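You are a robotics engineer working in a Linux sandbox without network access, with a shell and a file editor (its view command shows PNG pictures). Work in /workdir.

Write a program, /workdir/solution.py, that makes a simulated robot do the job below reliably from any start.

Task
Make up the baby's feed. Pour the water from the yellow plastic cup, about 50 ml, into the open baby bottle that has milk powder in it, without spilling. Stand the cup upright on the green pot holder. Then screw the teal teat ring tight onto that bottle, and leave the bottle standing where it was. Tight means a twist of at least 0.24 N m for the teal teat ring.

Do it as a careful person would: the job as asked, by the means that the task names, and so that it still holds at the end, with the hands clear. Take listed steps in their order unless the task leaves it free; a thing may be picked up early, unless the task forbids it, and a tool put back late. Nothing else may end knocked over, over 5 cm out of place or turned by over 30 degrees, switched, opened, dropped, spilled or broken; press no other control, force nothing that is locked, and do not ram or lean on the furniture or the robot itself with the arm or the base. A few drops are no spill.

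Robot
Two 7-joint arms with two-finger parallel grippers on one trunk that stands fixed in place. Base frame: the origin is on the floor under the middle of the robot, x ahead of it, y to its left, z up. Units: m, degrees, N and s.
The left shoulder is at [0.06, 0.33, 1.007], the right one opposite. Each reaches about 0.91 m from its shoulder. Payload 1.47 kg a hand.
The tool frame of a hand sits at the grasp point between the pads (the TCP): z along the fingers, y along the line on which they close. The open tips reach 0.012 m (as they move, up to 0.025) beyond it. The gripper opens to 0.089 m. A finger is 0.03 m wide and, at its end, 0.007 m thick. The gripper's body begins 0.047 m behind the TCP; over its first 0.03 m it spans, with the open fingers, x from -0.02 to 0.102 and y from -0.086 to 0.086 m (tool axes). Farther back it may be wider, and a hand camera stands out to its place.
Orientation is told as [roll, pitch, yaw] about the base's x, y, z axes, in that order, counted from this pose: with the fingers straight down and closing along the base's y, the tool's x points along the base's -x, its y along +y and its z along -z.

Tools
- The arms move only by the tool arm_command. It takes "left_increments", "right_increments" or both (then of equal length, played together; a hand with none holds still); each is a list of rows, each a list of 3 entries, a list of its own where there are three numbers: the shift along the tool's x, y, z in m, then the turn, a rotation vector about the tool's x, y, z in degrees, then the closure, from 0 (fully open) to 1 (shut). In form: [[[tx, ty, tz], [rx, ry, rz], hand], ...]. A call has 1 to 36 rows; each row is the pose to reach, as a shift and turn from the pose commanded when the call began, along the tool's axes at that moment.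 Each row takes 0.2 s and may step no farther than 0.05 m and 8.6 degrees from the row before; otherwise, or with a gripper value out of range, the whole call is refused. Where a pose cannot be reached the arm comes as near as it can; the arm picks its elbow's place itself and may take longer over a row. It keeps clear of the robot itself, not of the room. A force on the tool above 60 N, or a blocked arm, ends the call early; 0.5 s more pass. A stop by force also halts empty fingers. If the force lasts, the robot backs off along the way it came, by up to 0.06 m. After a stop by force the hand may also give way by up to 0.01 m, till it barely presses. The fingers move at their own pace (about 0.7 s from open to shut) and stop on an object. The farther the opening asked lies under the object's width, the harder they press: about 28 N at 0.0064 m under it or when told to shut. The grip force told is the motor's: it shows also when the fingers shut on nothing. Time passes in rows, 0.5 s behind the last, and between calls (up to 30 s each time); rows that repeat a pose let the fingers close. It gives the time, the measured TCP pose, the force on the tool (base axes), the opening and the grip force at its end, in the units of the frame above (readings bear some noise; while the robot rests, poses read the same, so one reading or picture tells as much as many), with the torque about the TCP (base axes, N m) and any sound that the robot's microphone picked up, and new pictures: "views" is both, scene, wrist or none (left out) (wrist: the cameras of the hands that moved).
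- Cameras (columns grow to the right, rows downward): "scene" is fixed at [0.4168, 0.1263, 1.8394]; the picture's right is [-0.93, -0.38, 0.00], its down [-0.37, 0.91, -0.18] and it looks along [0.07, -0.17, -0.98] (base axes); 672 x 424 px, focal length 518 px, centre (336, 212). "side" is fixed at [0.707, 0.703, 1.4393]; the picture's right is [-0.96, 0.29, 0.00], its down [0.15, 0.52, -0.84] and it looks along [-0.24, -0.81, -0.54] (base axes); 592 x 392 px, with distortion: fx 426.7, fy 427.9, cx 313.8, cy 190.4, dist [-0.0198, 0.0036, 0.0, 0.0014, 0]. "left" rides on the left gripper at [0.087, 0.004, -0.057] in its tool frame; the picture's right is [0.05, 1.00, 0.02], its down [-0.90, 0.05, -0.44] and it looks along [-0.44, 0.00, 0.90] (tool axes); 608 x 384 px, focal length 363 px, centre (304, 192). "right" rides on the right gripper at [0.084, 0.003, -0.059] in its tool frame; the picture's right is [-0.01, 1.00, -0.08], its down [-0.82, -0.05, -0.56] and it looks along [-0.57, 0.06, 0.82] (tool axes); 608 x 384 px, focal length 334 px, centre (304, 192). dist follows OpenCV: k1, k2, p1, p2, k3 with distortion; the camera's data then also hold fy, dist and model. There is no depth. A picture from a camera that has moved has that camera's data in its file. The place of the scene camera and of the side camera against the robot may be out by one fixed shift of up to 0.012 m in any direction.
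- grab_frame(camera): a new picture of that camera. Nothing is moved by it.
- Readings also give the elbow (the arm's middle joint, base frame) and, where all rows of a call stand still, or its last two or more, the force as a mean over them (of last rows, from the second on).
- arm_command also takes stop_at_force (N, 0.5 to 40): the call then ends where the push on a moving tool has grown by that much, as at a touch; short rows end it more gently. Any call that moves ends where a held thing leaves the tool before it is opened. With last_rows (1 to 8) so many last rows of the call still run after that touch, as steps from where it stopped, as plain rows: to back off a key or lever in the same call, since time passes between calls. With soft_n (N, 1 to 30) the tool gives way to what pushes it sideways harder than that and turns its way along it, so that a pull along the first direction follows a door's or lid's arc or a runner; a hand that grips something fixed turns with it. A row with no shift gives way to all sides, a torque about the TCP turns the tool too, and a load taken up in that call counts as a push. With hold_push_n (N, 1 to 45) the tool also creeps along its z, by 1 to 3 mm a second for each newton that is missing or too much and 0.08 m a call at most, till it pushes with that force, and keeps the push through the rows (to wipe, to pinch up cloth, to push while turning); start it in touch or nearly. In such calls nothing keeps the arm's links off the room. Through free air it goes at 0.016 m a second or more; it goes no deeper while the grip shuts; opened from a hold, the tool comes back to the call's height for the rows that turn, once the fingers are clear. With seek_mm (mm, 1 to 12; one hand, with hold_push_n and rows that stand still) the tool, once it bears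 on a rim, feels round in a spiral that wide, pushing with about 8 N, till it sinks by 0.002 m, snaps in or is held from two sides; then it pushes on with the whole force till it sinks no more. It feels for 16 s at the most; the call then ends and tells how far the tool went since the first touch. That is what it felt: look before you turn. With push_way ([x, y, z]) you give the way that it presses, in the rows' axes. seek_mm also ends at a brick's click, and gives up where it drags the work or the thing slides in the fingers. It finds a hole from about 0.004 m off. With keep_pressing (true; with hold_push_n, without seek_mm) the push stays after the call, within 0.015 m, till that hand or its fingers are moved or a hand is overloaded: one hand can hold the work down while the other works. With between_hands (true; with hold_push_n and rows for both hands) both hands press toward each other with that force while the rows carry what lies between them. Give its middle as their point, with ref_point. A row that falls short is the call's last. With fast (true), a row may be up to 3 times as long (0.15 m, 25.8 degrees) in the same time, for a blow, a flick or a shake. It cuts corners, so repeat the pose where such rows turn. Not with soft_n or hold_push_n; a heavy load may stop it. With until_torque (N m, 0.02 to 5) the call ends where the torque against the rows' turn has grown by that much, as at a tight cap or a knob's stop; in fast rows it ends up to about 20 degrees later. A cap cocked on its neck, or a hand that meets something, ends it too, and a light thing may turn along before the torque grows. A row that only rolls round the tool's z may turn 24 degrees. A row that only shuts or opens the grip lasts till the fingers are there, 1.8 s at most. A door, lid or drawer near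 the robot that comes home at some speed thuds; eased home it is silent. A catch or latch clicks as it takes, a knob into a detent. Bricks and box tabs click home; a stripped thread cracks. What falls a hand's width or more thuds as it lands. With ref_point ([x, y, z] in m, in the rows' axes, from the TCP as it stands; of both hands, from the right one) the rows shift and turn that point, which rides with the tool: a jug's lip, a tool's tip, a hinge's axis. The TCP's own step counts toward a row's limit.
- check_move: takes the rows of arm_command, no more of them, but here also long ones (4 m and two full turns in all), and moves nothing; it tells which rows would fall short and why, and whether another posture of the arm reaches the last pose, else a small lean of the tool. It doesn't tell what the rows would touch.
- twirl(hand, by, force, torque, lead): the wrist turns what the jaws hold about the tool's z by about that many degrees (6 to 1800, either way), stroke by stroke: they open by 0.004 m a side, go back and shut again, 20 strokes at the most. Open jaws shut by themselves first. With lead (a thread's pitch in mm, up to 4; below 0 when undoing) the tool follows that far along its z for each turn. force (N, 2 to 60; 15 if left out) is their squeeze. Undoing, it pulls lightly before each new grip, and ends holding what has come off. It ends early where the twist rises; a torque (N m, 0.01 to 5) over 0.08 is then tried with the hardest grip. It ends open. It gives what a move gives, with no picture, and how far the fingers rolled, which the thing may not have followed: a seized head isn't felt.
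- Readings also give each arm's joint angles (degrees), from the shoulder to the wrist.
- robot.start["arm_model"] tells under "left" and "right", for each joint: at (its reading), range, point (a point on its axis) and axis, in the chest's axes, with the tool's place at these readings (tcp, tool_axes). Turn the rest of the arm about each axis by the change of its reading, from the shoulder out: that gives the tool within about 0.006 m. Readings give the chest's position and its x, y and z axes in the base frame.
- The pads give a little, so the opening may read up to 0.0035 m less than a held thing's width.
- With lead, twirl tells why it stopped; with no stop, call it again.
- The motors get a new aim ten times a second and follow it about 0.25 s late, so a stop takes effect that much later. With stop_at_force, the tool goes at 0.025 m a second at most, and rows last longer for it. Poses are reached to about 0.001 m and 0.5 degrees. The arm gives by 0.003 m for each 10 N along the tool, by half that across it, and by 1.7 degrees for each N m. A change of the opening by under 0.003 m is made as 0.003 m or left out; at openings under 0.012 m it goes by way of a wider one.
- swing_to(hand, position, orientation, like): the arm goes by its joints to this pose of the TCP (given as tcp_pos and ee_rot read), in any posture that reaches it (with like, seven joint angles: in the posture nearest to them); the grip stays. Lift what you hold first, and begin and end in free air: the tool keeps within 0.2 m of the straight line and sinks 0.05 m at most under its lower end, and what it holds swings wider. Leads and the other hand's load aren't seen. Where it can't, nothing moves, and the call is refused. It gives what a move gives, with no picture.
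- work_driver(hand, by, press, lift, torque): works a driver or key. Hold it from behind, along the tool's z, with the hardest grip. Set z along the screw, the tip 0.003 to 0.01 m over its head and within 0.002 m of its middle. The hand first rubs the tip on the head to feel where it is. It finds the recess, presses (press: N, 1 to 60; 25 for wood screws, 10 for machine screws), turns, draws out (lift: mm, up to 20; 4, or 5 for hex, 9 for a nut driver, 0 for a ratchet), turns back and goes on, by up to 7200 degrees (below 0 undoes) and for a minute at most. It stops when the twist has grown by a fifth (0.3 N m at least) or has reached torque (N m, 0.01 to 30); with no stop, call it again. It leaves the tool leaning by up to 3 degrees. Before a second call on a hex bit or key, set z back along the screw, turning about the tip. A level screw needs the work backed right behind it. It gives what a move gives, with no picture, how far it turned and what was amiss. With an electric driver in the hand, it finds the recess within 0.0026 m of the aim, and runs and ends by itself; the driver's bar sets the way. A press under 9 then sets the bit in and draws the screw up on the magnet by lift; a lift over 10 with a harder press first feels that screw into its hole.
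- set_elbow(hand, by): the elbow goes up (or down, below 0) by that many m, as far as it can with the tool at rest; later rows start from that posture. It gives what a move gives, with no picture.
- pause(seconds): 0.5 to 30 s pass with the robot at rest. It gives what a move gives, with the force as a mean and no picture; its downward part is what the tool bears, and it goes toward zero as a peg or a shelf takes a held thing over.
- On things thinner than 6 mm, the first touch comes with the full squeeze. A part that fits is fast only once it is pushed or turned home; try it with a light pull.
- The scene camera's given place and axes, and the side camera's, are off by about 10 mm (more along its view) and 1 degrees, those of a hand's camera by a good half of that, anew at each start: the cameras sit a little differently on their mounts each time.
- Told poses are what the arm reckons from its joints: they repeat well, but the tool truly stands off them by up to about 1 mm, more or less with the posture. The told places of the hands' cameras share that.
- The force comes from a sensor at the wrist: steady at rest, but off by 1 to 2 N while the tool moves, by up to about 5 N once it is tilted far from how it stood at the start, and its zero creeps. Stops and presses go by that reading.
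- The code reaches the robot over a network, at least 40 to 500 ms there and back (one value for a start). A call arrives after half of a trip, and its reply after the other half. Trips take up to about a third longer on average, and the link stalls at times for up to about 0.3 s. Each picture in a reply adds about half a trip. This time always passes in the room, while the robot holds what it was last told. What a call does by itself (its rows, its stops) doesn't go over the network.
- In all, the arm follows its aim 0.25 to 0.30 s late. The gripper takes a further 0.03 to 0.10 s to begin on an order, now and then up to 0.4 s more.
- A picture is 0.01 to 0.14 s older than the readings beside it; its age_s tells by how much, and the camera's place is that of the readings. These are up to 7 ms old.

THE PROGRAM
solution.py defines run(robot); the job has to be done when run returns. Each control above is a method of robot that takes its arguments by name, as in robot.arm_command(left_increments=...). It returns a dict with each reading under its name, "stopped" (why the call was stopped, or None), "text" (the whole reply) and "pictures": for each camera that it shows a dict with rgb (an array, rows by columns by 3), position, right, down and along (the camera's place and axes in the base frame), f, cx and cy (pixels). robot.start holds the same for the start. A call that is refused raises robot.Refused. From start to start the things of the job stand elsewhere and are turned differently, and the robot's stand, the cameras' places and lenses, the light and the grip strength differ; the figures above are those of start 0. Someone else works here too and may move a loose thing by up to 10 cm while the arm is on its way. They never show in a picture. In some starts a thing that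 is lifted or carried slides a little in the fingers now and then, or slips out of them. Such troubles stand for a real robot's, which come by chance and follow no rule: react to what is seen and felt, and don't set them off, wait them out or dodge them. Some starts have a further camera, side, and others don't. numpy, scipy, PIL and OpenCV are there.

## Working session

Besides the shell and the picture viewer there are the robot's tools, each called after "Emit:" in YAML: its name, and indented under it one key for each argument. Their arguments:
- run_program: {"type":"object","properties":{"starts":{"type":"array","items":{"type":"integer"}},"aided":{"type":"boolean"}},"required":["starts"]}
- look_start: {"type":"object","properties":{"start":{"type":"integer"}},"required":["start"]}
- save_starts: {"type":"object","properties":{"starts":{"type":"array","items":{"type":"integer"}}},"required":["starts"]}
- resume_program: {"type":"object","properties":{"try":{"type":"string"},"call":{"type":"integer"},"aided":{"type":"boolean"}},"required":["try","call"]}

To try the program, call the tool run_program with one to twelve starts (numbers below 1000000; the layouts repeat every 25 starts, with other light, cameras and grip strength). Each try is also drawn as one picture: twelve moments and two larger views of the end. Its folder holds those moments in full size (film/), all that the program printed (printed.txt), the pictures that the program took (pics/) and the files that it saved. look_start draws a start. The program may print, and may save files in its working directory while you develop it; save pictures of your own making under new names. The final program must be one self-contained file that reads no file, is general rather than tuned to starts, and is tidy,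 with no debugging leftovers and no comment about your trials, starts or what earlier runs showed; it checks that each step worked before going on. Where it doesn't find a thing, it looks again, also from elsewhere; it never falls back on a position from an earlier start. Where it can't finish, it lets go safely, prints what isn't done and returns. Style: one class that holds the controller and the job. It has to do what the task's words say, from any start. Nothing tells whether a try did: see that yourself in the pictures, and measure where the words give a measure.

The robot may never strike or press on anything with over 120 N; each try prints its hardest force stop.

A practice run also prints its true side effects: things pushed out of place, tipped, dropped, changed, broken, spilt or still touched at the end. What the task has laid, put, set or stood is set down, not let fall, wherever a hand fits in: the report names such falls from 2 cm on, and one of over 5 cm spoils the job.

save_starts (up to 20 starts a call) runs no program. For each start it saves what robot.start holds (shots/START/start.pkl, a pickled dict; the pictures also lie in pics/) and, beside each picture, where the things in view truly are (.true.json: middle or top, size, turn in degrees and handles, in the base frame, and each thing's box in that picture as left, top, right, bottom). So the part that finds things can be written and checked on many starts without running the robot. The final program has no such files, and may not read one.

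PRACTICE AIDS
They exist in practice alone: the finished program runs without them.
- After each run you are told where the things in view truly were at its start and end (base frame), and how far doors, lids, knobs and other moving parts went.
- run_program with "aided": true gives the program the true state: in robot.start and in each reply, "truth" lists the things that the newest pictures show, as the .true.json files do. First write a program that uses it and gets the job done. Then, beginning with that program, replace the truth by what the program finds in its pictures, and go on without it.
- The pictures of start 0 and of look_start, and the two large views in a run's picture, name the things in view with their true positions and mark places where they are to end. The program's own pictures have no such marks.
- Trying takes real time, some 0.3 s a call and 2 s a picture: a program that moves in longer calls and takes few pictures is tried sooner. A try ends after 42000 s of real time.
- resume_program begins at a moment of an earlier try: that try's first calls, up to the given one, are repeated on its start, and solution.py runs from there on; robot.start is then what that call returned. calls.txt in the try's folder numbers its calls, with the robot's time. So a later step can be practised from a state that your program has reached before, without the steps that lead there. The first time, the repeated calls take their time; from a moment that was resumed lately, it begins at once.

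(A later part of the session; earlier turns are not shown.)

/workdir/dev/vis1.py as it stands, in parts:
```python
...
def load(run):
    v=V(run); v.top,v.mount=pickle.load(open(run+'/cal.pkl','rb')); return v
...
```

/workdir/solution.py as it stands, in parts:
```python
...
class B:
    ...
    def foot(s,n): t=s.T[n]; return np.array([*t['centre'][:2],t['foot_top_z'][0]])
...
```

View /workdir/dev/m1.png

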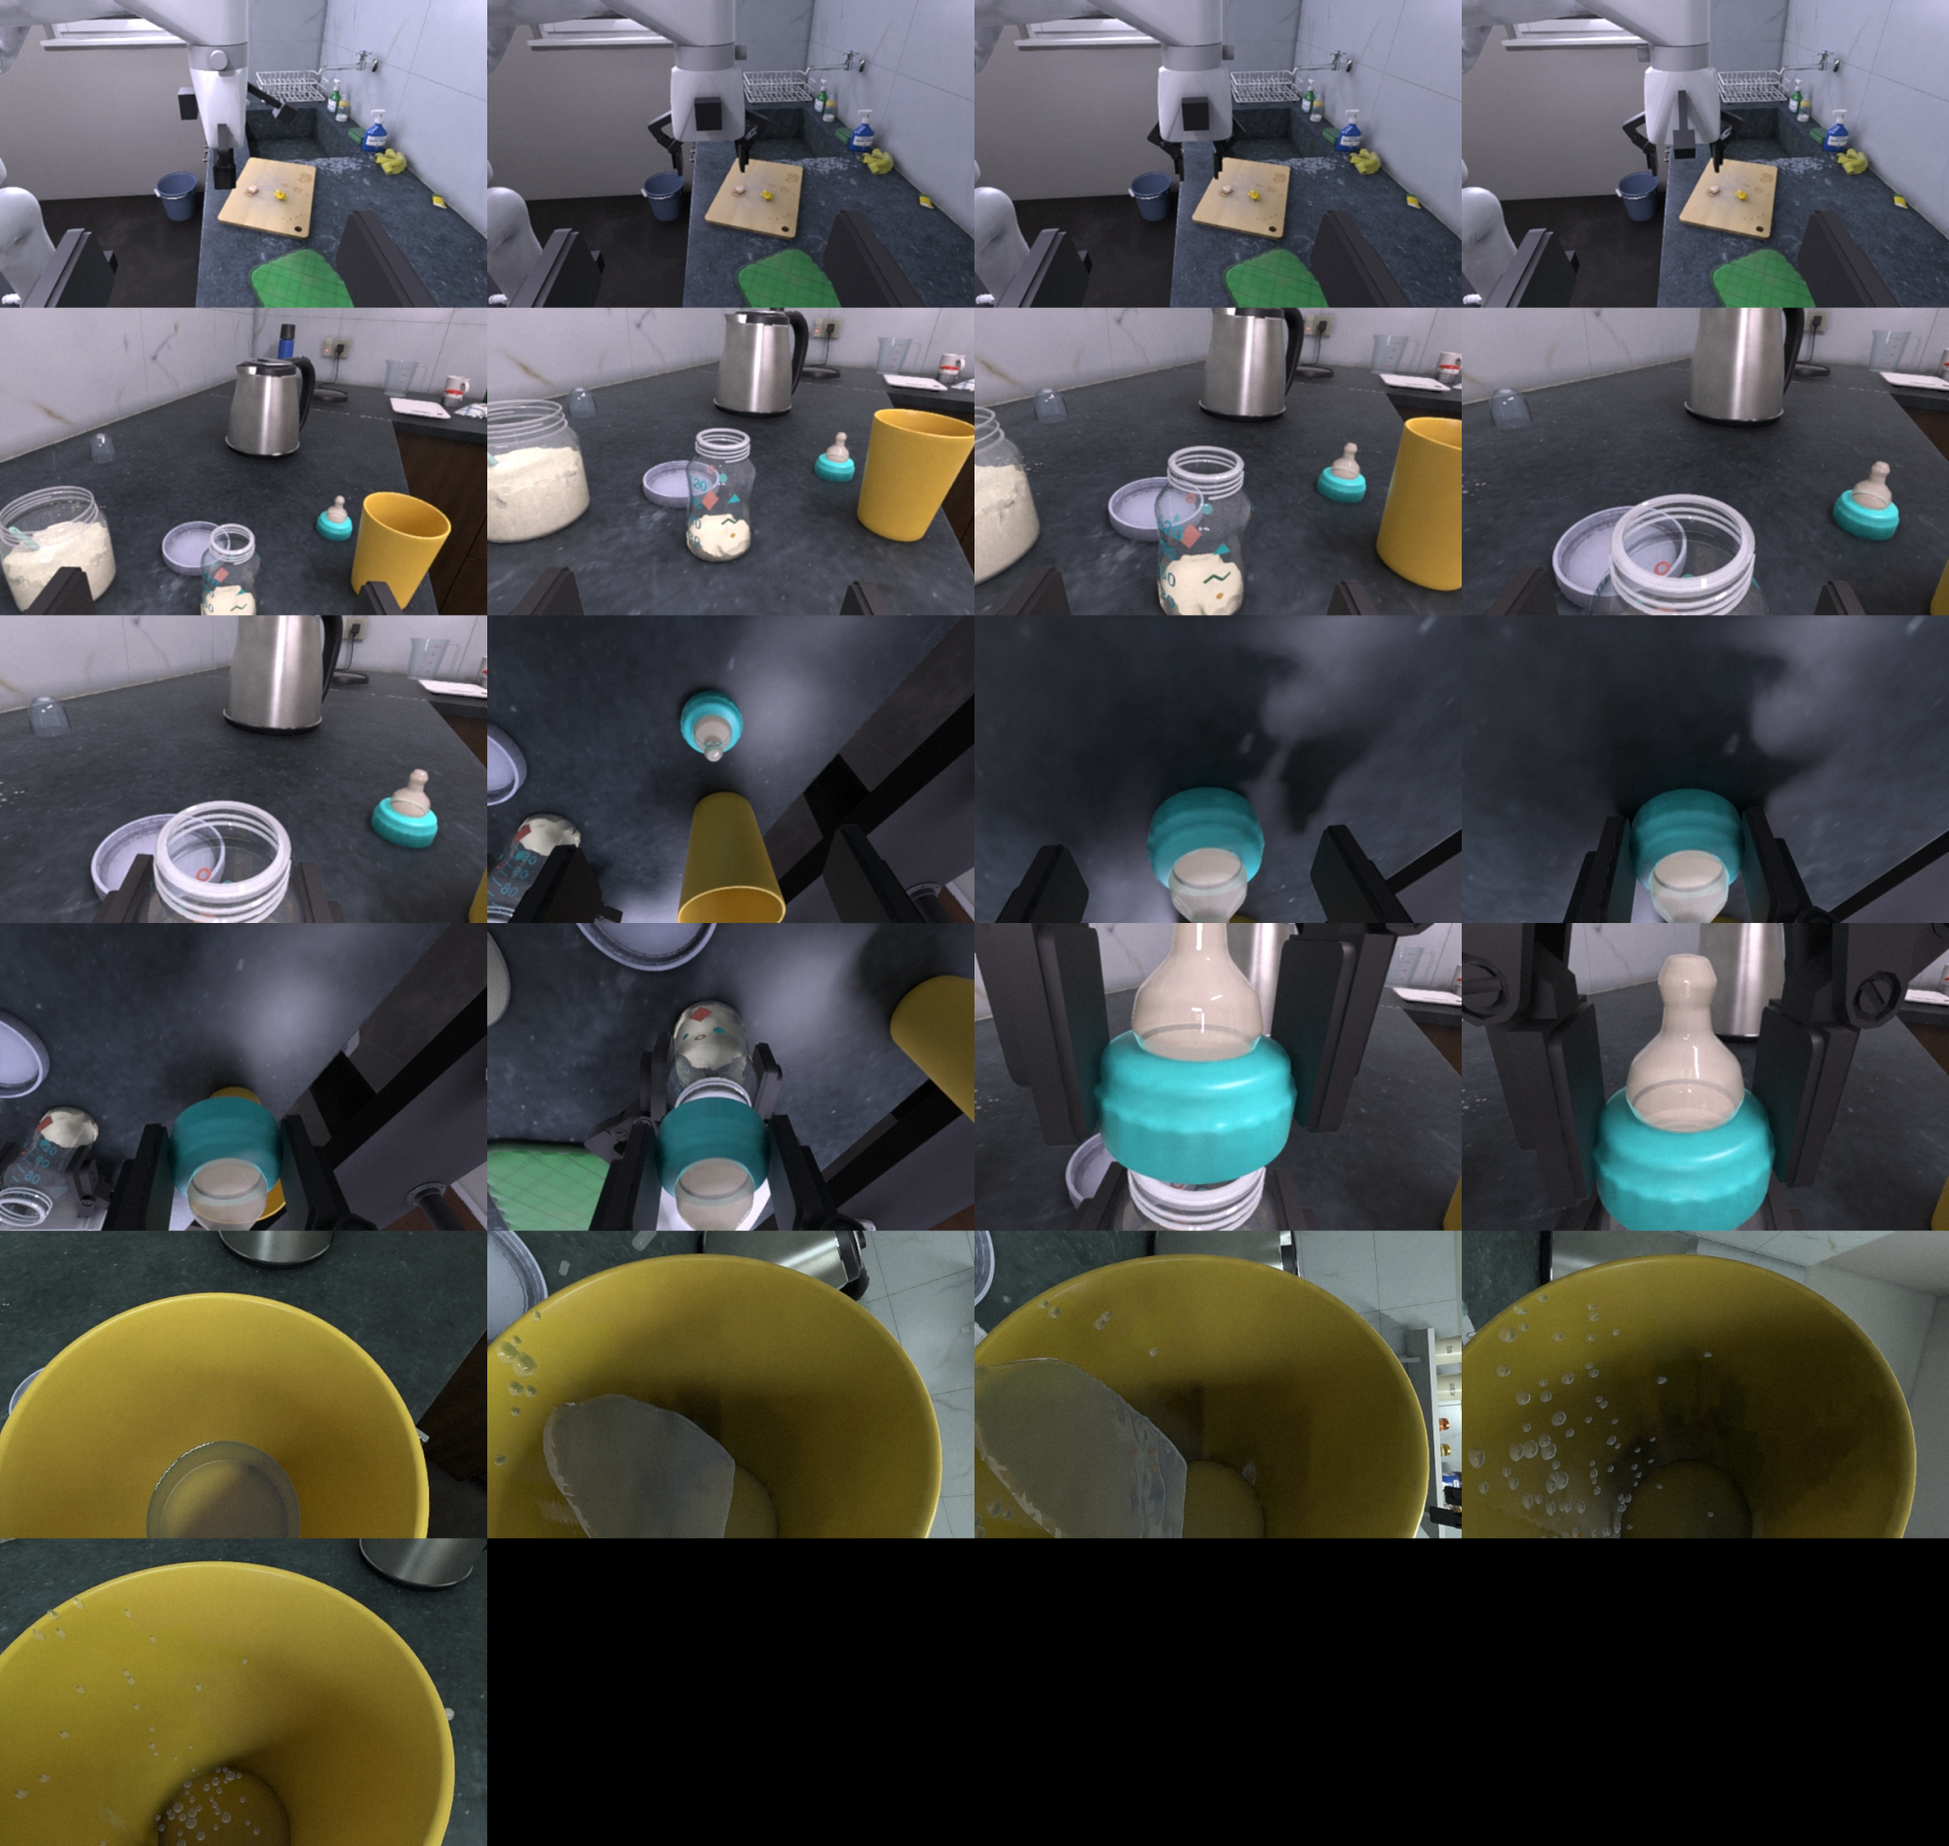

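```bash
mkdir -p /workdir/dev/src; cd /workdir/dev/src
cat > a_head.py <<'E'
"""Make up a baby's feed: pour the cup into the bottle, stand the cup on the pot holder, screw the teat ring on.

A pose is [x, y, z, heading, roll, dip] in metres and degrees: the fingers point along the heading and `dip`
under the horizon, with the camera on top, and the hand is then rolled about the heading. A path is an array of
poses, a posture is seven joint angles in radians, and a thing's place is the middle of its foot.
"""
import itertools

import cv2
import numpy as np
from scipy import ndimage
from scipy.optimize import least_squares
from scipy.spatial.transform import Rotation

HANDS = ("left", "right")
CAMERAS = HANDS + ("scene",)
OTHER = {"left": "right", "right": "left"}
INWARD = {"left": -1, "right": 1}  # the way round the vertical in which the first joint counts
UP = np.array([0.0, 0.0, 1.0])
FINGERS_DOWN = np.diag([-1.0, 1.0, -1.0])
FINGERS_AHEAD = np.array([[0.0, 0.0, 1.0], [0.0, -1.0, 0.0], [1.0, 0.0, 0.0]])
OPEN = 0.0887
PARKED = np.radians([-50, -30, 0, 97, 0, 97, 0])

# Views of the counter: bearing from the work (inward), reach, height, heading from the bearing (inward), dip.
SURVEY = ((-62, 0.48, 1.27, 0, 48), (-42, 0.58, 1.27, 0, 48), (-28, 0.62, 1.20, 55, 60), (-16, 0.68, 1.27, 0, 52),
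          (-10, 0.42, 1.20, 0, 35), (0, 0.63, 1.17, -45, 75), (12, 0.56, 1.25, 0, 52),
          (-25, 0.30, 1.25, 150, 90))
MAP_X, MAP_Y, MAP_HEIGHT, CELL = (0.0, 1.2), (-0.95, 0.95), 0.23, 0.005
USUAL_COUNTER = 0.85  # only seeds the search for the counter's height

# Outlines as (radius, height) from the foot up.
OUTLINE = {"cup": ((0.027, 0.0), (0.0365, 0.1)),
           "bottle": ((0.0265, 0.0), (0.0265, 0.092)),
           "ring": ((0.023, 0.0), (0.023, 0.054)),
           "jar": ((0.049, 0.0), (0.049, 0.1))}
COLLAR = ((0.0228, 0.0), (0.023, 0.011), (0.0205, 0.0175))  # the teal part of the ring
LIP_INSIDE, LIP_OUTSIDE, LIP_HEIGHT = 0.0155, 0.0187, 0.091
# Colours as (least hue, most hue, least saturation).
COLOUR = {"cup": (30, 62, 0.55), "ring": (160, 200, 0.38), "mat": (90, 150, 0.3)}


def axes_of(poses):
    """Tool axes (as columns) of one pose or of an array of poses."""
    angles = np.asarray(poses, float)[..., 3:]
    turns = Rotation.from_euler("ZXY", angles.reshape(-1, 3), degrees=True).as_matrix()
    return turns.reshape(angles.shape + (3,)) @ FINGERS_AHEAD


def pose_of(position, axes):
    return np.r_[position, Rotation.from_matrix(axes @ FINGERS_AHEAD.T).as_euler("ZXY", degrees=True)]


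def along(heading):
    heading = np.radians(heading)
    return np.stack([np.cos(heading), np.sin(heading), 0 * heading], -1)


def wrap(degrees):
    return (degrees + 180) % 360 - 180


def disc(radius):
    return cv2.getStructuringElement(cv2.MORPH_ELLIPSE, (2 * radius + 1,) * 2)


def opened(mask, radius):
    return cv2.morphologyEx(mask.astype(np.uint8), cv2.MORPH_OPEN, disc(radius))


class FeedMaker:
    """The controller and the job. A step that did not work raises RuntimeError, and the job takes it up anew."""

    def __init__(self, robot):
        self.robot = robot
        self.readings = robot.start
        self.arms = {hand: self.arm_model(hand) for hand in HANDS}
        self.aim = {hand: self.measured(hand) for hand in HANDS}
        self.opening = dict.fromkeys(HANDS, OPEN)
        self.mount = {camera: np.zeros(6) for camera in CAMERAS}
        self.casts = {camera: [] for camera in CAMERAS}
        self.top = USUAL_COUNTER
        self.place = {}
        self.held = {}

    # ---------------------------------------------------------------- kinematics

    def arm_model(self, hand):
        start = self.robot.start
        model, chest, origin = start["arm_model"][hand], np.array(start["chest axes"]), start["chest position"]
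        axes = np.array(model["axis"]) @ chest
        axes /= np.linalg.norm(axes, axis=1, keepdims=True)
        return {"at": np.radians(model["at"]), "range": np.radians(model["range"]).T, "axes": axes,
                "points": np.array(model["point"]) @ chest + origin, "tcp": np.array(model["tcp"]) @ chest + origin,
                "tool": (np.array(model["tool_axes"]) @ chest).T, "skew": [np.cross(np.eye(3), a) for a in axes]}

    def measured(self, hand):
        turn = Rotation.from_euler("xyz", self.readings[hand + "_ee_rot"], degrees=True).as_matrix()
        return pose_of(self.readings[hand + "_tcp_pos"], turn @ FINGERS_DOWN)

    def posture(self, hand):
        return np.radians(self.readings[hand + "_joint angles"])

    def width(self, hand):
        return self.readings[hand + "_grip_width"]

    def shoulder(self, hand):
        return self.arms[hand]["points"][0]

    def polar(self, hand, points):
        """Bearing and level distance of points from the shoulder."""
        offset = np.asarray(points)[..., :2] - self.shoulder(hand)[:2]
        return np.degrees(np.arctan2(offset[..., 1], offset[..., 0])), np.linalg.norm(offset, axis=-1)

    def forward(self, hand, postures):
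        """TCPs, tool axes, joint points and joint axes for a batch of postures."""
        arm = self.arms[hand]
        angles = np.atleast_2d(postures - arm["at"])[..., None, None]
        turn, shift = np.tile(np.eye(3), (len(angles), 1, 1)), 0
        points, axes = [], []
        for joint, (point, axis, skew) in enumerate(zip(arm["points"], arm["axes"], arm["skew"])):
            points.append(turn @ point + shift)
            axes.append(turn @ axis)
            angle = angles[:, joint]
            turn = turn @ (np.eye(3) + np.sin(angle) * skew + (1 - np.cos(angle)) * (skew @ skew))
            shift = points[-1] - turn @ point
        return turn @ arm["tcp"] + shift, turn @ arm["tool"], np.stack(points, 1), np.stack(axes, 1)

    def inverse(self, hand, postures, poses, rounds):
        """Move postures to poses by least joint motion, as the arm itself does. Also gives what is still missing."""
        postures, wanted = np.atleast_2d(postures), axes_of(poses)
        for _ in range(rounds):
            tcp, tool, points, axes = self.forward(hand, postures)
            turn = Rotation.from_matrix(wanted @ tool.transpose(0, 2, 1)).as_rotvec()
            error = np.hstack([poses[..., :3] - tcp, 0.3 * turn])
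            jacobian = np.concatenate([np.cross(axes, tcp[:, None] - points), 0.3 * axes], 2)
            square = jacobian.transpose(0, 2, 1) @ jacobian + 1e-5 * np.eye(6)
            step = (jacobian @ np.linalg.solve(square, error[..., None]))[..., 0]
            step /= np.maximum(1, np.abs(step).max(1, keepdims=True) / 0.3)
            postures = np.clip(postures + step, *self.arms[hand]["range"])
        return postures, np.linalg.norm(error, axis=1)

E
cat > ../rec_survey.py <<'E'
    def swing0(self, hand, posture):
        tcp, tool, _, _ = self.forward(hand, posture)
        self.readings = self.robot.swing_to(hand=hand, position=tcp[0].tolist(), orientation=Rotation.from_matrix(tool[0] @ FINGERS_DOWN).as_euler("xyz", degrees=True).tolist(), like=np.degrees(posture).tolist())
        d=np.degrees(np.abs(self.posture(hand)-posture)).max()
        if d>20: print('off',hand,np.degrees(posture).round(),self.readings[hand+'_joint angles'])
def run(robot):
    import pickle
    f=FeedMaker(robot); S=[]; T={}
    def keep(rep,cams):
        for t in rep['truth']: T[t['name']]=t
        for c in cams:
            p=dict(rep['pictures'][c]); p['cam']=c; p['read']={k:v for k,v in f.readings.items() if k not in('pictures','truth','text','arm_model')}; S.append(p)
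    keep(robot.start,HANDS)
    for h in HANDS: f.swing0(h,PARKED)
    keep(robot.grab_frame(camera='scene'),['scene'])
    c=np.mean([T[n]['centre'] for n in('plastic cup','baby bottle','pot holder')],0)
    for h in HANDS:
        s=INWARD[h]; ac=min(s*f.polar(h,c)[0],48)
        for da,r,z,dh,dip in SURVEY:
            a=s*(ac+da); pose=np.r_[(f.shoulder(h)+r*along(a))[:2],z,a+s*dh,0,dip]
            q,e=f.inverse(h,np.radians([ac+da,0,0,90,0,60,-s*dh]),pose,30)
            f.swing0(h,q[0]); keep(robot.grab_frame(camera=h),[h])
        f.swing0(h,PARKED)
    pickle.dump(S,open('shots.pkl','wb')); pickle.dump((T,{k:v for k,v in robot.start.items() if k!='pictures'}),open('truth.pkl','wb'))
E
cd /workdir; cat dev/src/a_head.py dev/rec_survey.py > solution.py; python - <<'E'
import pickle,types
from solution import *
np.set_printoptions(precision=2,suppress=True)
f=FeedMaker(types.SimpleNamespace(start=pickle.load(open('shots/0/start.pkl','rb'))))
for h in HANDS:
    s=INWARD[h]; ac=30
    for da,r,z,dh,dip in SURVEY:
        a=s*(ac+da); pose=np.r_[(f.shoulder(h)+r*along(a))[:2],z,a+s*dh,0,dip]
        q,e=f.inverse(h,np.radians([ac+da,0,0,90,0,60,-s*dh]),pose,30); print(pose,np.degrees(q).round(),e)
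print(f.aim)
E
```

```text
[ 0.47  0.58  1.27 32.    0.   48.  ] [[-32. -25.  -0. 110.  -0.  53.   0.]] [0.]
[ 0.63  0.45  1.27 12.    0.   48.  ] [[-12.  -6.  -0.  92.  -0.  52.   0.]] [0.]
[  0.68   0.31   1.2  -57.     0.    60.  ] [[ -7.  23.  -2.  56.  28.  88. -64.]] [0.]
[  0.72   0.17   1.27 -14.     0.    52.  ] [[14. 21. -0. 56. -0. 66.  0.]] [0.]
[  0.45   0.19   1.2  -20.     0.    35.  ] [[ 20. -46.  -0. 144.  -0.  27.   0.]] [0.]
[ 0.61  0.02  1.17 15.    0.   75.  ] [[ 36.  34.  -3.  39. -10.  97.  47.]] [0.]
[  0.48  -0.04   1.25 -42.     0.    52.  ] [[42. -8. -0. 96. -0. 55.  0.]] [0.]
[   0.36    0.3     1.25 -155.      0.     90.  ] [[-75. -39.  38.  89.  27. 121. 175.]] [0.01]
[  0.47  -0.58   1.27 -32.     0.    48.  ] [[-32. -25.   0. 110.   0.  53.  -0.]] [0.]
[  0.63  -0.45   1.27 -12.     0.    48.  ] [[-12.  -6.   0.  92.   0.  52.  -0.]] [0.]
[ 0.68 -0.31  1.2  57.    0.   60.  ] [[ -6.  23.  -4.  56.  29.  88. -64.]] [0.]
[ 0.72 -0.17  1.27 14.    0.   52.  ] [[14. 21.  0. 56.  0. 66. -0.]] [0.]
[ 0.45 -0.19  1.2  20.    0.   35.  ] [[ 20. -46.   0. 144.   0.  27.  -0.]] [0.]
[  0.61  -0.01   1.17 -15.     0.    75.  ] [[ 34.  34.   1.  39. -12.  97.  47.]] [0.]
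[ 0.48  0.04  1.25 42.    0.   52.  ] [[42. -8.  0. 96.  0. 55. -0.]] [0.]
[  0.36  -0.3    1.25 155.     0.    90.  ] [[   5.  -23.    0.   91.    0.  112. -150.]] [0.]
{'left': array([   0.36,    0.15,    1.25, -180.  ,    0.  ,   90.1 ]), 'right': array([  0.33,  -0.21,   1.18, 179.9 ,   0.  ,  90.  ])}
```

```bash
cd /workdir; sed -i 's/60,-s\*dh\]/60,-dh]/' dev/rec_survey.py; cat dev/src/a_head.py dev/rec_survey.py > solution.py
```

```text
(no output)
```

Emit:
run_program:
  starts: [1000,1001,1002,1003,1004,1005,1006,1007,1008,1009,1010,1024]
  aided: true

```text
start 1000: the program ran to its end; ended at 63 s after 37 calls; force stops 0; side effects: none; picture: runs/015_start1000/film.png
truly, at the start (base frame, m): plastic cup middle [0.481, -0.121, 0.904], turned 179.0 degrees; baby bottle middle [0.619, -0.03, 0.9], turned 118.0 degrees; pot holder middle [0.645, 0.214, 0.86], turned 109.0 degrees; teal teat ring middle [0.537, -0.205, 0.881], turned -100.0 degrees
truly, at the end (base frame, m): plastic cup middle [0.481, -0.121, 0.904], turned 179.0 degrees; baby bottle middle [0.619, -0.03, 0.9], turned 118.0 degrees; pot holder middle [0.645, 0.214, 0.86], turned 109.0 degrees
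truly, parts that move: kettle lid turns from 0 (shut) to 80 (open) degrees: -0 at the start, -0 to -0 on the way, -0 at the end; kettle switch turns from 0 (shut) to 12 (open) degrees: 0 at the start, 0 to 0 on the way, 0 at the end

start 1001: the program ran to its end; ended at 54 s after 37 calls; force stops 0; side effects: none; picture: runs/015_start1001/film.png
truly, at the start (base frame, m): plastic cup middle [0.415, 0.072, 0.896], turned -10.0 degrees; baby bottle middle [0.609, -0.259, 0.892], turned -86.0 degrees; pot holder middle [0.67, 0.179, 0.852], turned -155.0 degrees; kettle switch middle [0.581, -0.389, 1.035], turned to 0.0 degrees (shut 0.0, open 12.0)
truly, at the end (base frame, m): plastic cup middle [0.415, 0.072, 0.896], turned -10.0 degrees; baby bottle middle [0.609, -0.259, 0.892], turned -86.0 degrees; pot holder middle [0.67, 0.179, 0.852], turned -155.0 degrees; kettle switch middle [0.581, -0.389, 1.035], turned to 0.0 degrees (shut 0.0, open 12.0)
truly, parts that move: kettle switch turns from 0 (shut) to 12 (open) degrees: 0 at the start, 0 to 0 on the way, 0 at the end; kettle lid turns from 0 (shut) to 80 (open) degrees: -0 at the start, -0 to -0 on the way, -0 at the end

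start 1002: the program ran to its end; ended at 59 s after 37 calls; force stops 0; side effects: none; picture: runs/015_start1002/film.png
truly, at the start (base frame, m): plastic cup middle [0.573, -0.164, 0.903], turned 67.0 degrees; baby bottle middle [0.707, -0.244, 0.899], turned -10.0 degrees; pot holder middle [0.515, 0.212, 0.859], turned 83.0 degrees
truly, at the end (base frame, m): plastic cup middle [0.573, -0.164, 0.903], turned 67.0 degrees; baby bottle middle [0.707, -0.244, 0.899], turned -10.0 degrees; pot holder middle [0.515, 0.212, 0.859], turned 83.0 degrees; kettle switch middle [0.612, -0.509, 1.041], turned to 0.0 degrees (shut 0.0, open 12.0)
truly, parts that move: kettle switch turns from 0 (shut) to 12 (open) degrees: 0 at the start, 0 to 0 on the way, 0 at the end; kettle lid turns from 0 (shut) to 80 (open) degrees: -0 at the start, -0 to -0 on the way, -0 at the end

start 1003: the program ran to its end; ended at 53 s after 37 calls; force stops 0; side effects: none; picture: runs/015_start1003/film.png
truly, at the start (base frame, m): plastic cup middle [0.498, -0.25, 0.9], turned -68.0 degrees; baby bottle middle [0.561, -0.134, 0.896], turned -107.0 degrees; pot holder middle [0.704, 0.227, 0.856], turned -1.0 degrees; kettle switch middle [0.682, -0.404, 1.038], turned to 0.0 degrees (shut 0.0, open 12.0)
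truly, at the end (base frame, m): plastic cup middle [0.498, -0.25, 0.9], turned -68.0 degrees; baby bottle middle [0.561, -0.134, 0.896], turned -107.0 degrees; pot holder middle [0.704, 0.227, 0.856], turned -1.0 degrees
truly, parts that move: kettle switch turns from 0 (shut) to 12 (open) degrees: 0 at the start, 0 to 0 on the way, 0 at the end; kettle lid turns from 0 (shut) to 80 (open) degrees: -0 at the start, -0 to -0 on the way, -0 at the end

start 1004: the program ran to its end; ended at 62 s after 37 calls; force stops 0; side effects: none; picture: runs/015_start1004/film.png
truly, at the start (base frame, m): plastic cup middle [0.432, -0.246, 0.895], turned 38.0 degrees; baby bottle middle [0.786, -0.171, 0.891], turned -71.0 degrees; pot holder middle [0.821, 0.161, 0.85], turned 98.0 degrees; milk powder jar middle [0.68, 0.039, 0.892], turned -97.0 degrees
truly, at the end (base frame, m): plastic cup middle [0.432, -0.246, 0.895], turned 38.0 degrees; baby bottle middle [0.786, -0.171, 0.891], turned -71.0 degrees; pot holder middle [0.821, 0.161, 0.85], turned 98.0 degrees
truly, parts that move: ceiling light switch turns from -7 (shut) to 7 (open) degrees: 7 at the start, 7 to 7 on the way, 7 at the end; sink light switch turns from -7 (shut) to 7 (open) degrees: -7 at the start, -7 to -7 on the way, -7 at the end; right socket switch turns from -7 (shut) to 7 (open) degrees: -7 at the start, -7 to -7 on the way, -7 at the end; left socket switch turns from -7 (shut) to 7 (open) degrees: -7 at the start, -7 to -7 on the way, -7 at the end; kettle lid turns from 0 (shut) to 80 (open) degrees: -0 at the start, -0 to -0 on the way, -0 at the end; kettle switch turns from 0 (shut) to 12 (open) degrees: 0 at the start, 0 to 0 on the way, 0 at the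 end

start 1005: the program ran to its end; ended at 61 s after 37 calls; force stops 0; side effects: none; picture: runs/015_start1005/film.png
truly, at the start (base frame, m): plastic cup middle [0.568, -0.031, 0.9], turned -43.0 degrees; baby bottle middle [0.52, -0.152, 0.896], turned -105.0 degrees; pot holder middle [0.568, 0.297, 0.855], turned -145.0 degrees
truly, at the end (base frame, m): plastic cup middle [0.568, -0.031, 0.9], turned -43.0 degrees; baby bottle middle [0.52, -0.152, 0.896], turned -105.0 degrees; pot holder middle [0.568, 0.297, 0.855], turned -145.0 degrees
truly, parts that move: kettle lid turns from 0 (shut) to 80 (open) degrees: -0 at the start, -0 to -0 on the way, -0 at the end; kettle switch turns from 0 (shut) to 12 (open) degrees: 0 at the start, 0 to 0 on the way, 0 at the end

start 1006: the program ran to its end; ended at 69 s after 37 calls; force stops 0; side effects: none; picture: runs/015_start1006/film.png
truly, at the start (base frame, m): plastic cup middle [0.458, 0.343, 0.903], turned -131.0 degrees; baby bottle middle [0.715, 0.515, 0.899], turned 93.0 degrees; pot holder middle [0.275, 0.536, 0.858], turned 18.0 degrees; milk powder jar middle [0.537, 0.466, 0.9], turned -97.0 degrees; measuring scoop middle [0.557, 0.46, 0.893], turned 172.0 degrees; teal teat ring middle [0.632, 0.254, 0.88], turned -13.0 degrees; jar lid middle [0.643, 0.412, 0.859], turned -73.0 degrees
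truly, at the end (base frame, m): plastic cup middle [0.458, 0.343, 0.903], turned -131.0 degrees; baby bottle middle [0.715, 0.515, 0.899], turned 93.0 degrees; pot holder middle [0.275, 0.536, 0.858], turned 18.0 degrees
truly, parts that move: ceiling light switch turns from -7 (shut) to 7 (open) degrees: 7 at the start, 7 to 7 on the way, 7 at the end; sink light switch turns from -7 (shut) to 7 (open) degrees: -7 at the start, -7 to -7 on the way, -7 at the end; left socket switch turns from -7 (shut) to 7 (open) degrees: -7 at the start, -7 to -7 on the way, -7 at the end; right socket switch turns from -7 (shut) to 7 (open) degrees: -7 at the start, -7 to -7 on the way, -7 at the end; kettle lid turns from 0 (shut) to 80 (open) degrees: -0 at the start, -0 to -0 on the way, -0 at the end; kettle switch turns from 0 (shut) to 12 (open) degrees: 0 at the start, 0 to 0 on the way, 0 at the end

start 1007: the program ran to its end; ended at 57 s after 37 calls; force stops 0; side effects: none; picture: runs/015_start1007/film.png
truly, at the start (base frame, m): plastic cup middle [0.58, 0.092, 0.897], turned -3.0 degrees; baby bottle middle [0.515, -0.113, 0.893], turned 31.0 degrees; pot holder middle [0.653, 0.254, 0.853], turned -82.0 degrees; teal teat ring middle [0.519, -0.199, 0.874], turned -112.0 degrees; kettle lid middle [0.679, -0.382, 1.032], turned to -0.0 degrees (shut 0.0, open 80.0); kettle switch middle [0.633, -0.479, 1.036], turned to 0.0 degrees (shut 0.0, open 12.0)
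truly, at the end (base frame, m): plastic cup middle [0.58, 0.092, 0.897], turned -3.0 degrees; baby bottle middle [0.515, -0.113, 0.893], turned 31.0 degrees; pot holder middle [0.653, 0.254, 0.853], turned -82.0 degrees
truly, parts that move: kettle lid turns from 0 (shut) to 80 (open) degrees: -0 at the start, -0 to -0 on the way, -0 at the end; kettle switch turns from 0 (shut) to 12 (open) degrees: 0 at the start, 0 to 0 on the way, 0 at the end; ceiling light switch turns from -7 (shut) to 7 (open) degrees: 7 at the start, 7 to 7 on the way, 7 at the end; sink light switch turns from -7 (shut) to 7 (open) degrees: -7 at the start, -7 to -7 on the way, -7 at the end; left socket switch turns from -7 (shut) to 7 (open) degrees: -7 at the start, -7 to -7 on the way, -7 at the end; right socket switch turns from -7 (shut) to 7 (open) degrees: -7 at the start, -7 to -7 on the way, -7 at the end

start 1008: the program ran to its end; ended at 70 s after 37 calls; force stops 0; side effects: none; picture: runs/015_start1008/film.png
truly, at the start (base frame, m): plastic cup middle [0.453, -0.073, 0.902], turned -3.0 degrees; baby bottle middle [0.47, -0.292, 0.898], turned 173.0 degrees; pot holder middle [0.588, 0.126, 0.858], turned 108.0 degrees; kettle switch middle [0.647, -0.431, 1.04], turned to 0.0 degrees (shut 0.0, open 12.0)
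truly, at the end (base frame, m): plastic cup middle [0.453, -0.073, 0.902], turned -3.0 degrees; baby bottle middle [0.47, -0.292, 0.898], turned 173.0 degrees; pot holder middle [0.588, 0.126, 0.858], turned 108.0 degrees
truly, parts that move: kettle switch turns from 0 (shut) to 12 (open) degrees: 0 at the start, 0 to 0 on the way, 0 at the end; kettle lid turns from 0 (shut) to 80 (open) degrees: -0 at the start, -0 to -0 on the way, -0 at the end

start 1009: the program ran to its end; ended at 56 s after 37 calls; force stops 0; side effects: none; picture: runs/015_start1009/film.png
truly, at the start (base frame, m): plastic cup middle [0.519, 0.064, 0.909], turned -69.0 degrees; baby bottle middle [0.812, -0.097, 0.905], turned -67.0 degrees; pot holder middle [0.792, 0.264, 0.864], turned -70.0 degrees; kettle switch middle [0.669, -0.297, 1.047], turned to 0.0 degrees (shut 0.0, open 12.0); teal teat ring middle [0.651, -0.122, 0.886], turned -58.0 degrees
truly, at the end (base frame, m): plastic cup middle [0.519, 0.064, 0.909], turned -69.0 degrees; baby bottle middle [0.812, -0.097, 0.905], turned -67.0 degrees; pot holder middle [0.792, 0.264, 0.864], turned -70.0 degrees
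truly, parts that move: kettle switch turns from 0 (shut) to 12 (open) degrees: 0 at the start, 0 to 0 on the way, 0 at the end; ceiling light switch turns from -7 (shut) to 7 (open) degrees: 7 at the start, 7 to 7 on the way, 7 at the end; sink light switch turns from -7 (shut) to 7 (open) degrees: -7 at the start, -7 to -7 on the way, -7 at the end; left socket switch turns from -7 (shut) to 7 (open) degrees: -7 at the start, -7 to -7 on the way, -7 at the end; right socket switch turns from -7 (shut) to 7 (open) degrees: -7 at the start, -7 to -7 on the way, -7 at the end; kettle lid turns from 0 (shut) to 80 (open) degrees: -0 at the start, -0 to -0 on the way, -0 at the end

start 1010: the program ran to its end; ended at 57 s after 37 calls; force stops 0; side effects: none; picture: runs/015_start1010/film.png
truly, at the start (base frame, m): plastic cup middle [0.612, -0.03, 0.901], turned 100.0 degrees; baby bottle middle [0.885, -0.032, 0.897], turned 25.0 degrees; pot holder middle [0.804, 0.276, 0.857], turned -54.0 degrees; teal teat ring middle [0.619, -0.198, 0.878], turned -142.0 degrees
truly, at the end (base frame, m): plastic cup middle [0.612, -0.03, 0.901], turned 100.0 degrees; baby bottle middle [0.885, -0.032, 0.897], turned 25.0 degrees; pot holder middle [0.804, 0.276, 0.857], turned -54.0 degrees
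truly, parts that move: ceiling light switch turns from -7 (shut) to 7 (open) degrees: 7 at the start, 7 to 7 on the way, 7 at the end; sink light switch turns from -7 (shut) to 7 (open) degrees: -7 at the start, -7 to -7 on the way, -7 at the end; left socket switch turns from -7 (shut) to 7 (open) degrees: -7 at the start, -7 to -7 on the way, -7 at the end; right socket switch turns from -7 (shut) to 7 (open) degrees: -7 at the start, -7 to -7 on the way, -7 at the end; kettle switch turns from 0 (shut) to 12 (open) degrees: 0 at the start, 0 to 0 on the way, 0 at the end; kettle lid turns from 0 (shut) to 80 (open) degrees: -0 at the start, -0 to -0 on the way, -0 at the end

start 1024: the program ran to its end; ended at 57 s after 37 calls; force stops 0; side effects: none; picture: runs/015_start1024/film.png
truly, at the start (base frame, m): plastic cup middle [0.429, 0.319, 0.904], turned -98.0 degrees; baby bottle middle [0.716, 0.464, 0.9], turned -31.0 degrees; pot holder middle [0.354, 0.531, 0.86], turned 127.0 degrees; milk powder jar middle [0.612, 0.504, 0.901], turned -22.0 degrees; measuring scoop middle [0.623, 0.523, 0.895], turned -113.0 degrees; jar lid middle [0.591, 0.38, 0.861], turned -61.0 degrees
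truly, at the end (base frame, m): plastic cup middle [0.429, 0.319, 0.904], turned -98.0 degrees; baby bottle middle [0.716, 0.464, 0.9], turned -31.0 degrees; pot holder middle [0.354, 0.531, 0.86], turned 127.0 degrees
truly, parts that move: ceiling light switch turns from -7 (shut) to 7 (open) degrees: 7 at the start, 7 to 7 on the way, 7 at the end; sink light switch turns from -7 (shut) to 7 (open) degrees: -7 at the start, -7 to -7 on the way, -7 at the end; left socket switch turns from -7 (shut) to 7 (open) degrees: -7 at the start, -7 to -7 on the way, -7 at the end; right socket switch turns from -7 (shut) to 7 (open) degrees: -7 at the start, -7 to -7 on the way, -7 at the end; kettle lid turns from 0 (shut) to 80 (open) degrees: -0 at the start, -0 to -0 on the way, -0 at the end; kettle switch turns from 0 (shut) to 12 (open) degrees: 0 at the start, 0 to 0 on the way, 0 at the end
```

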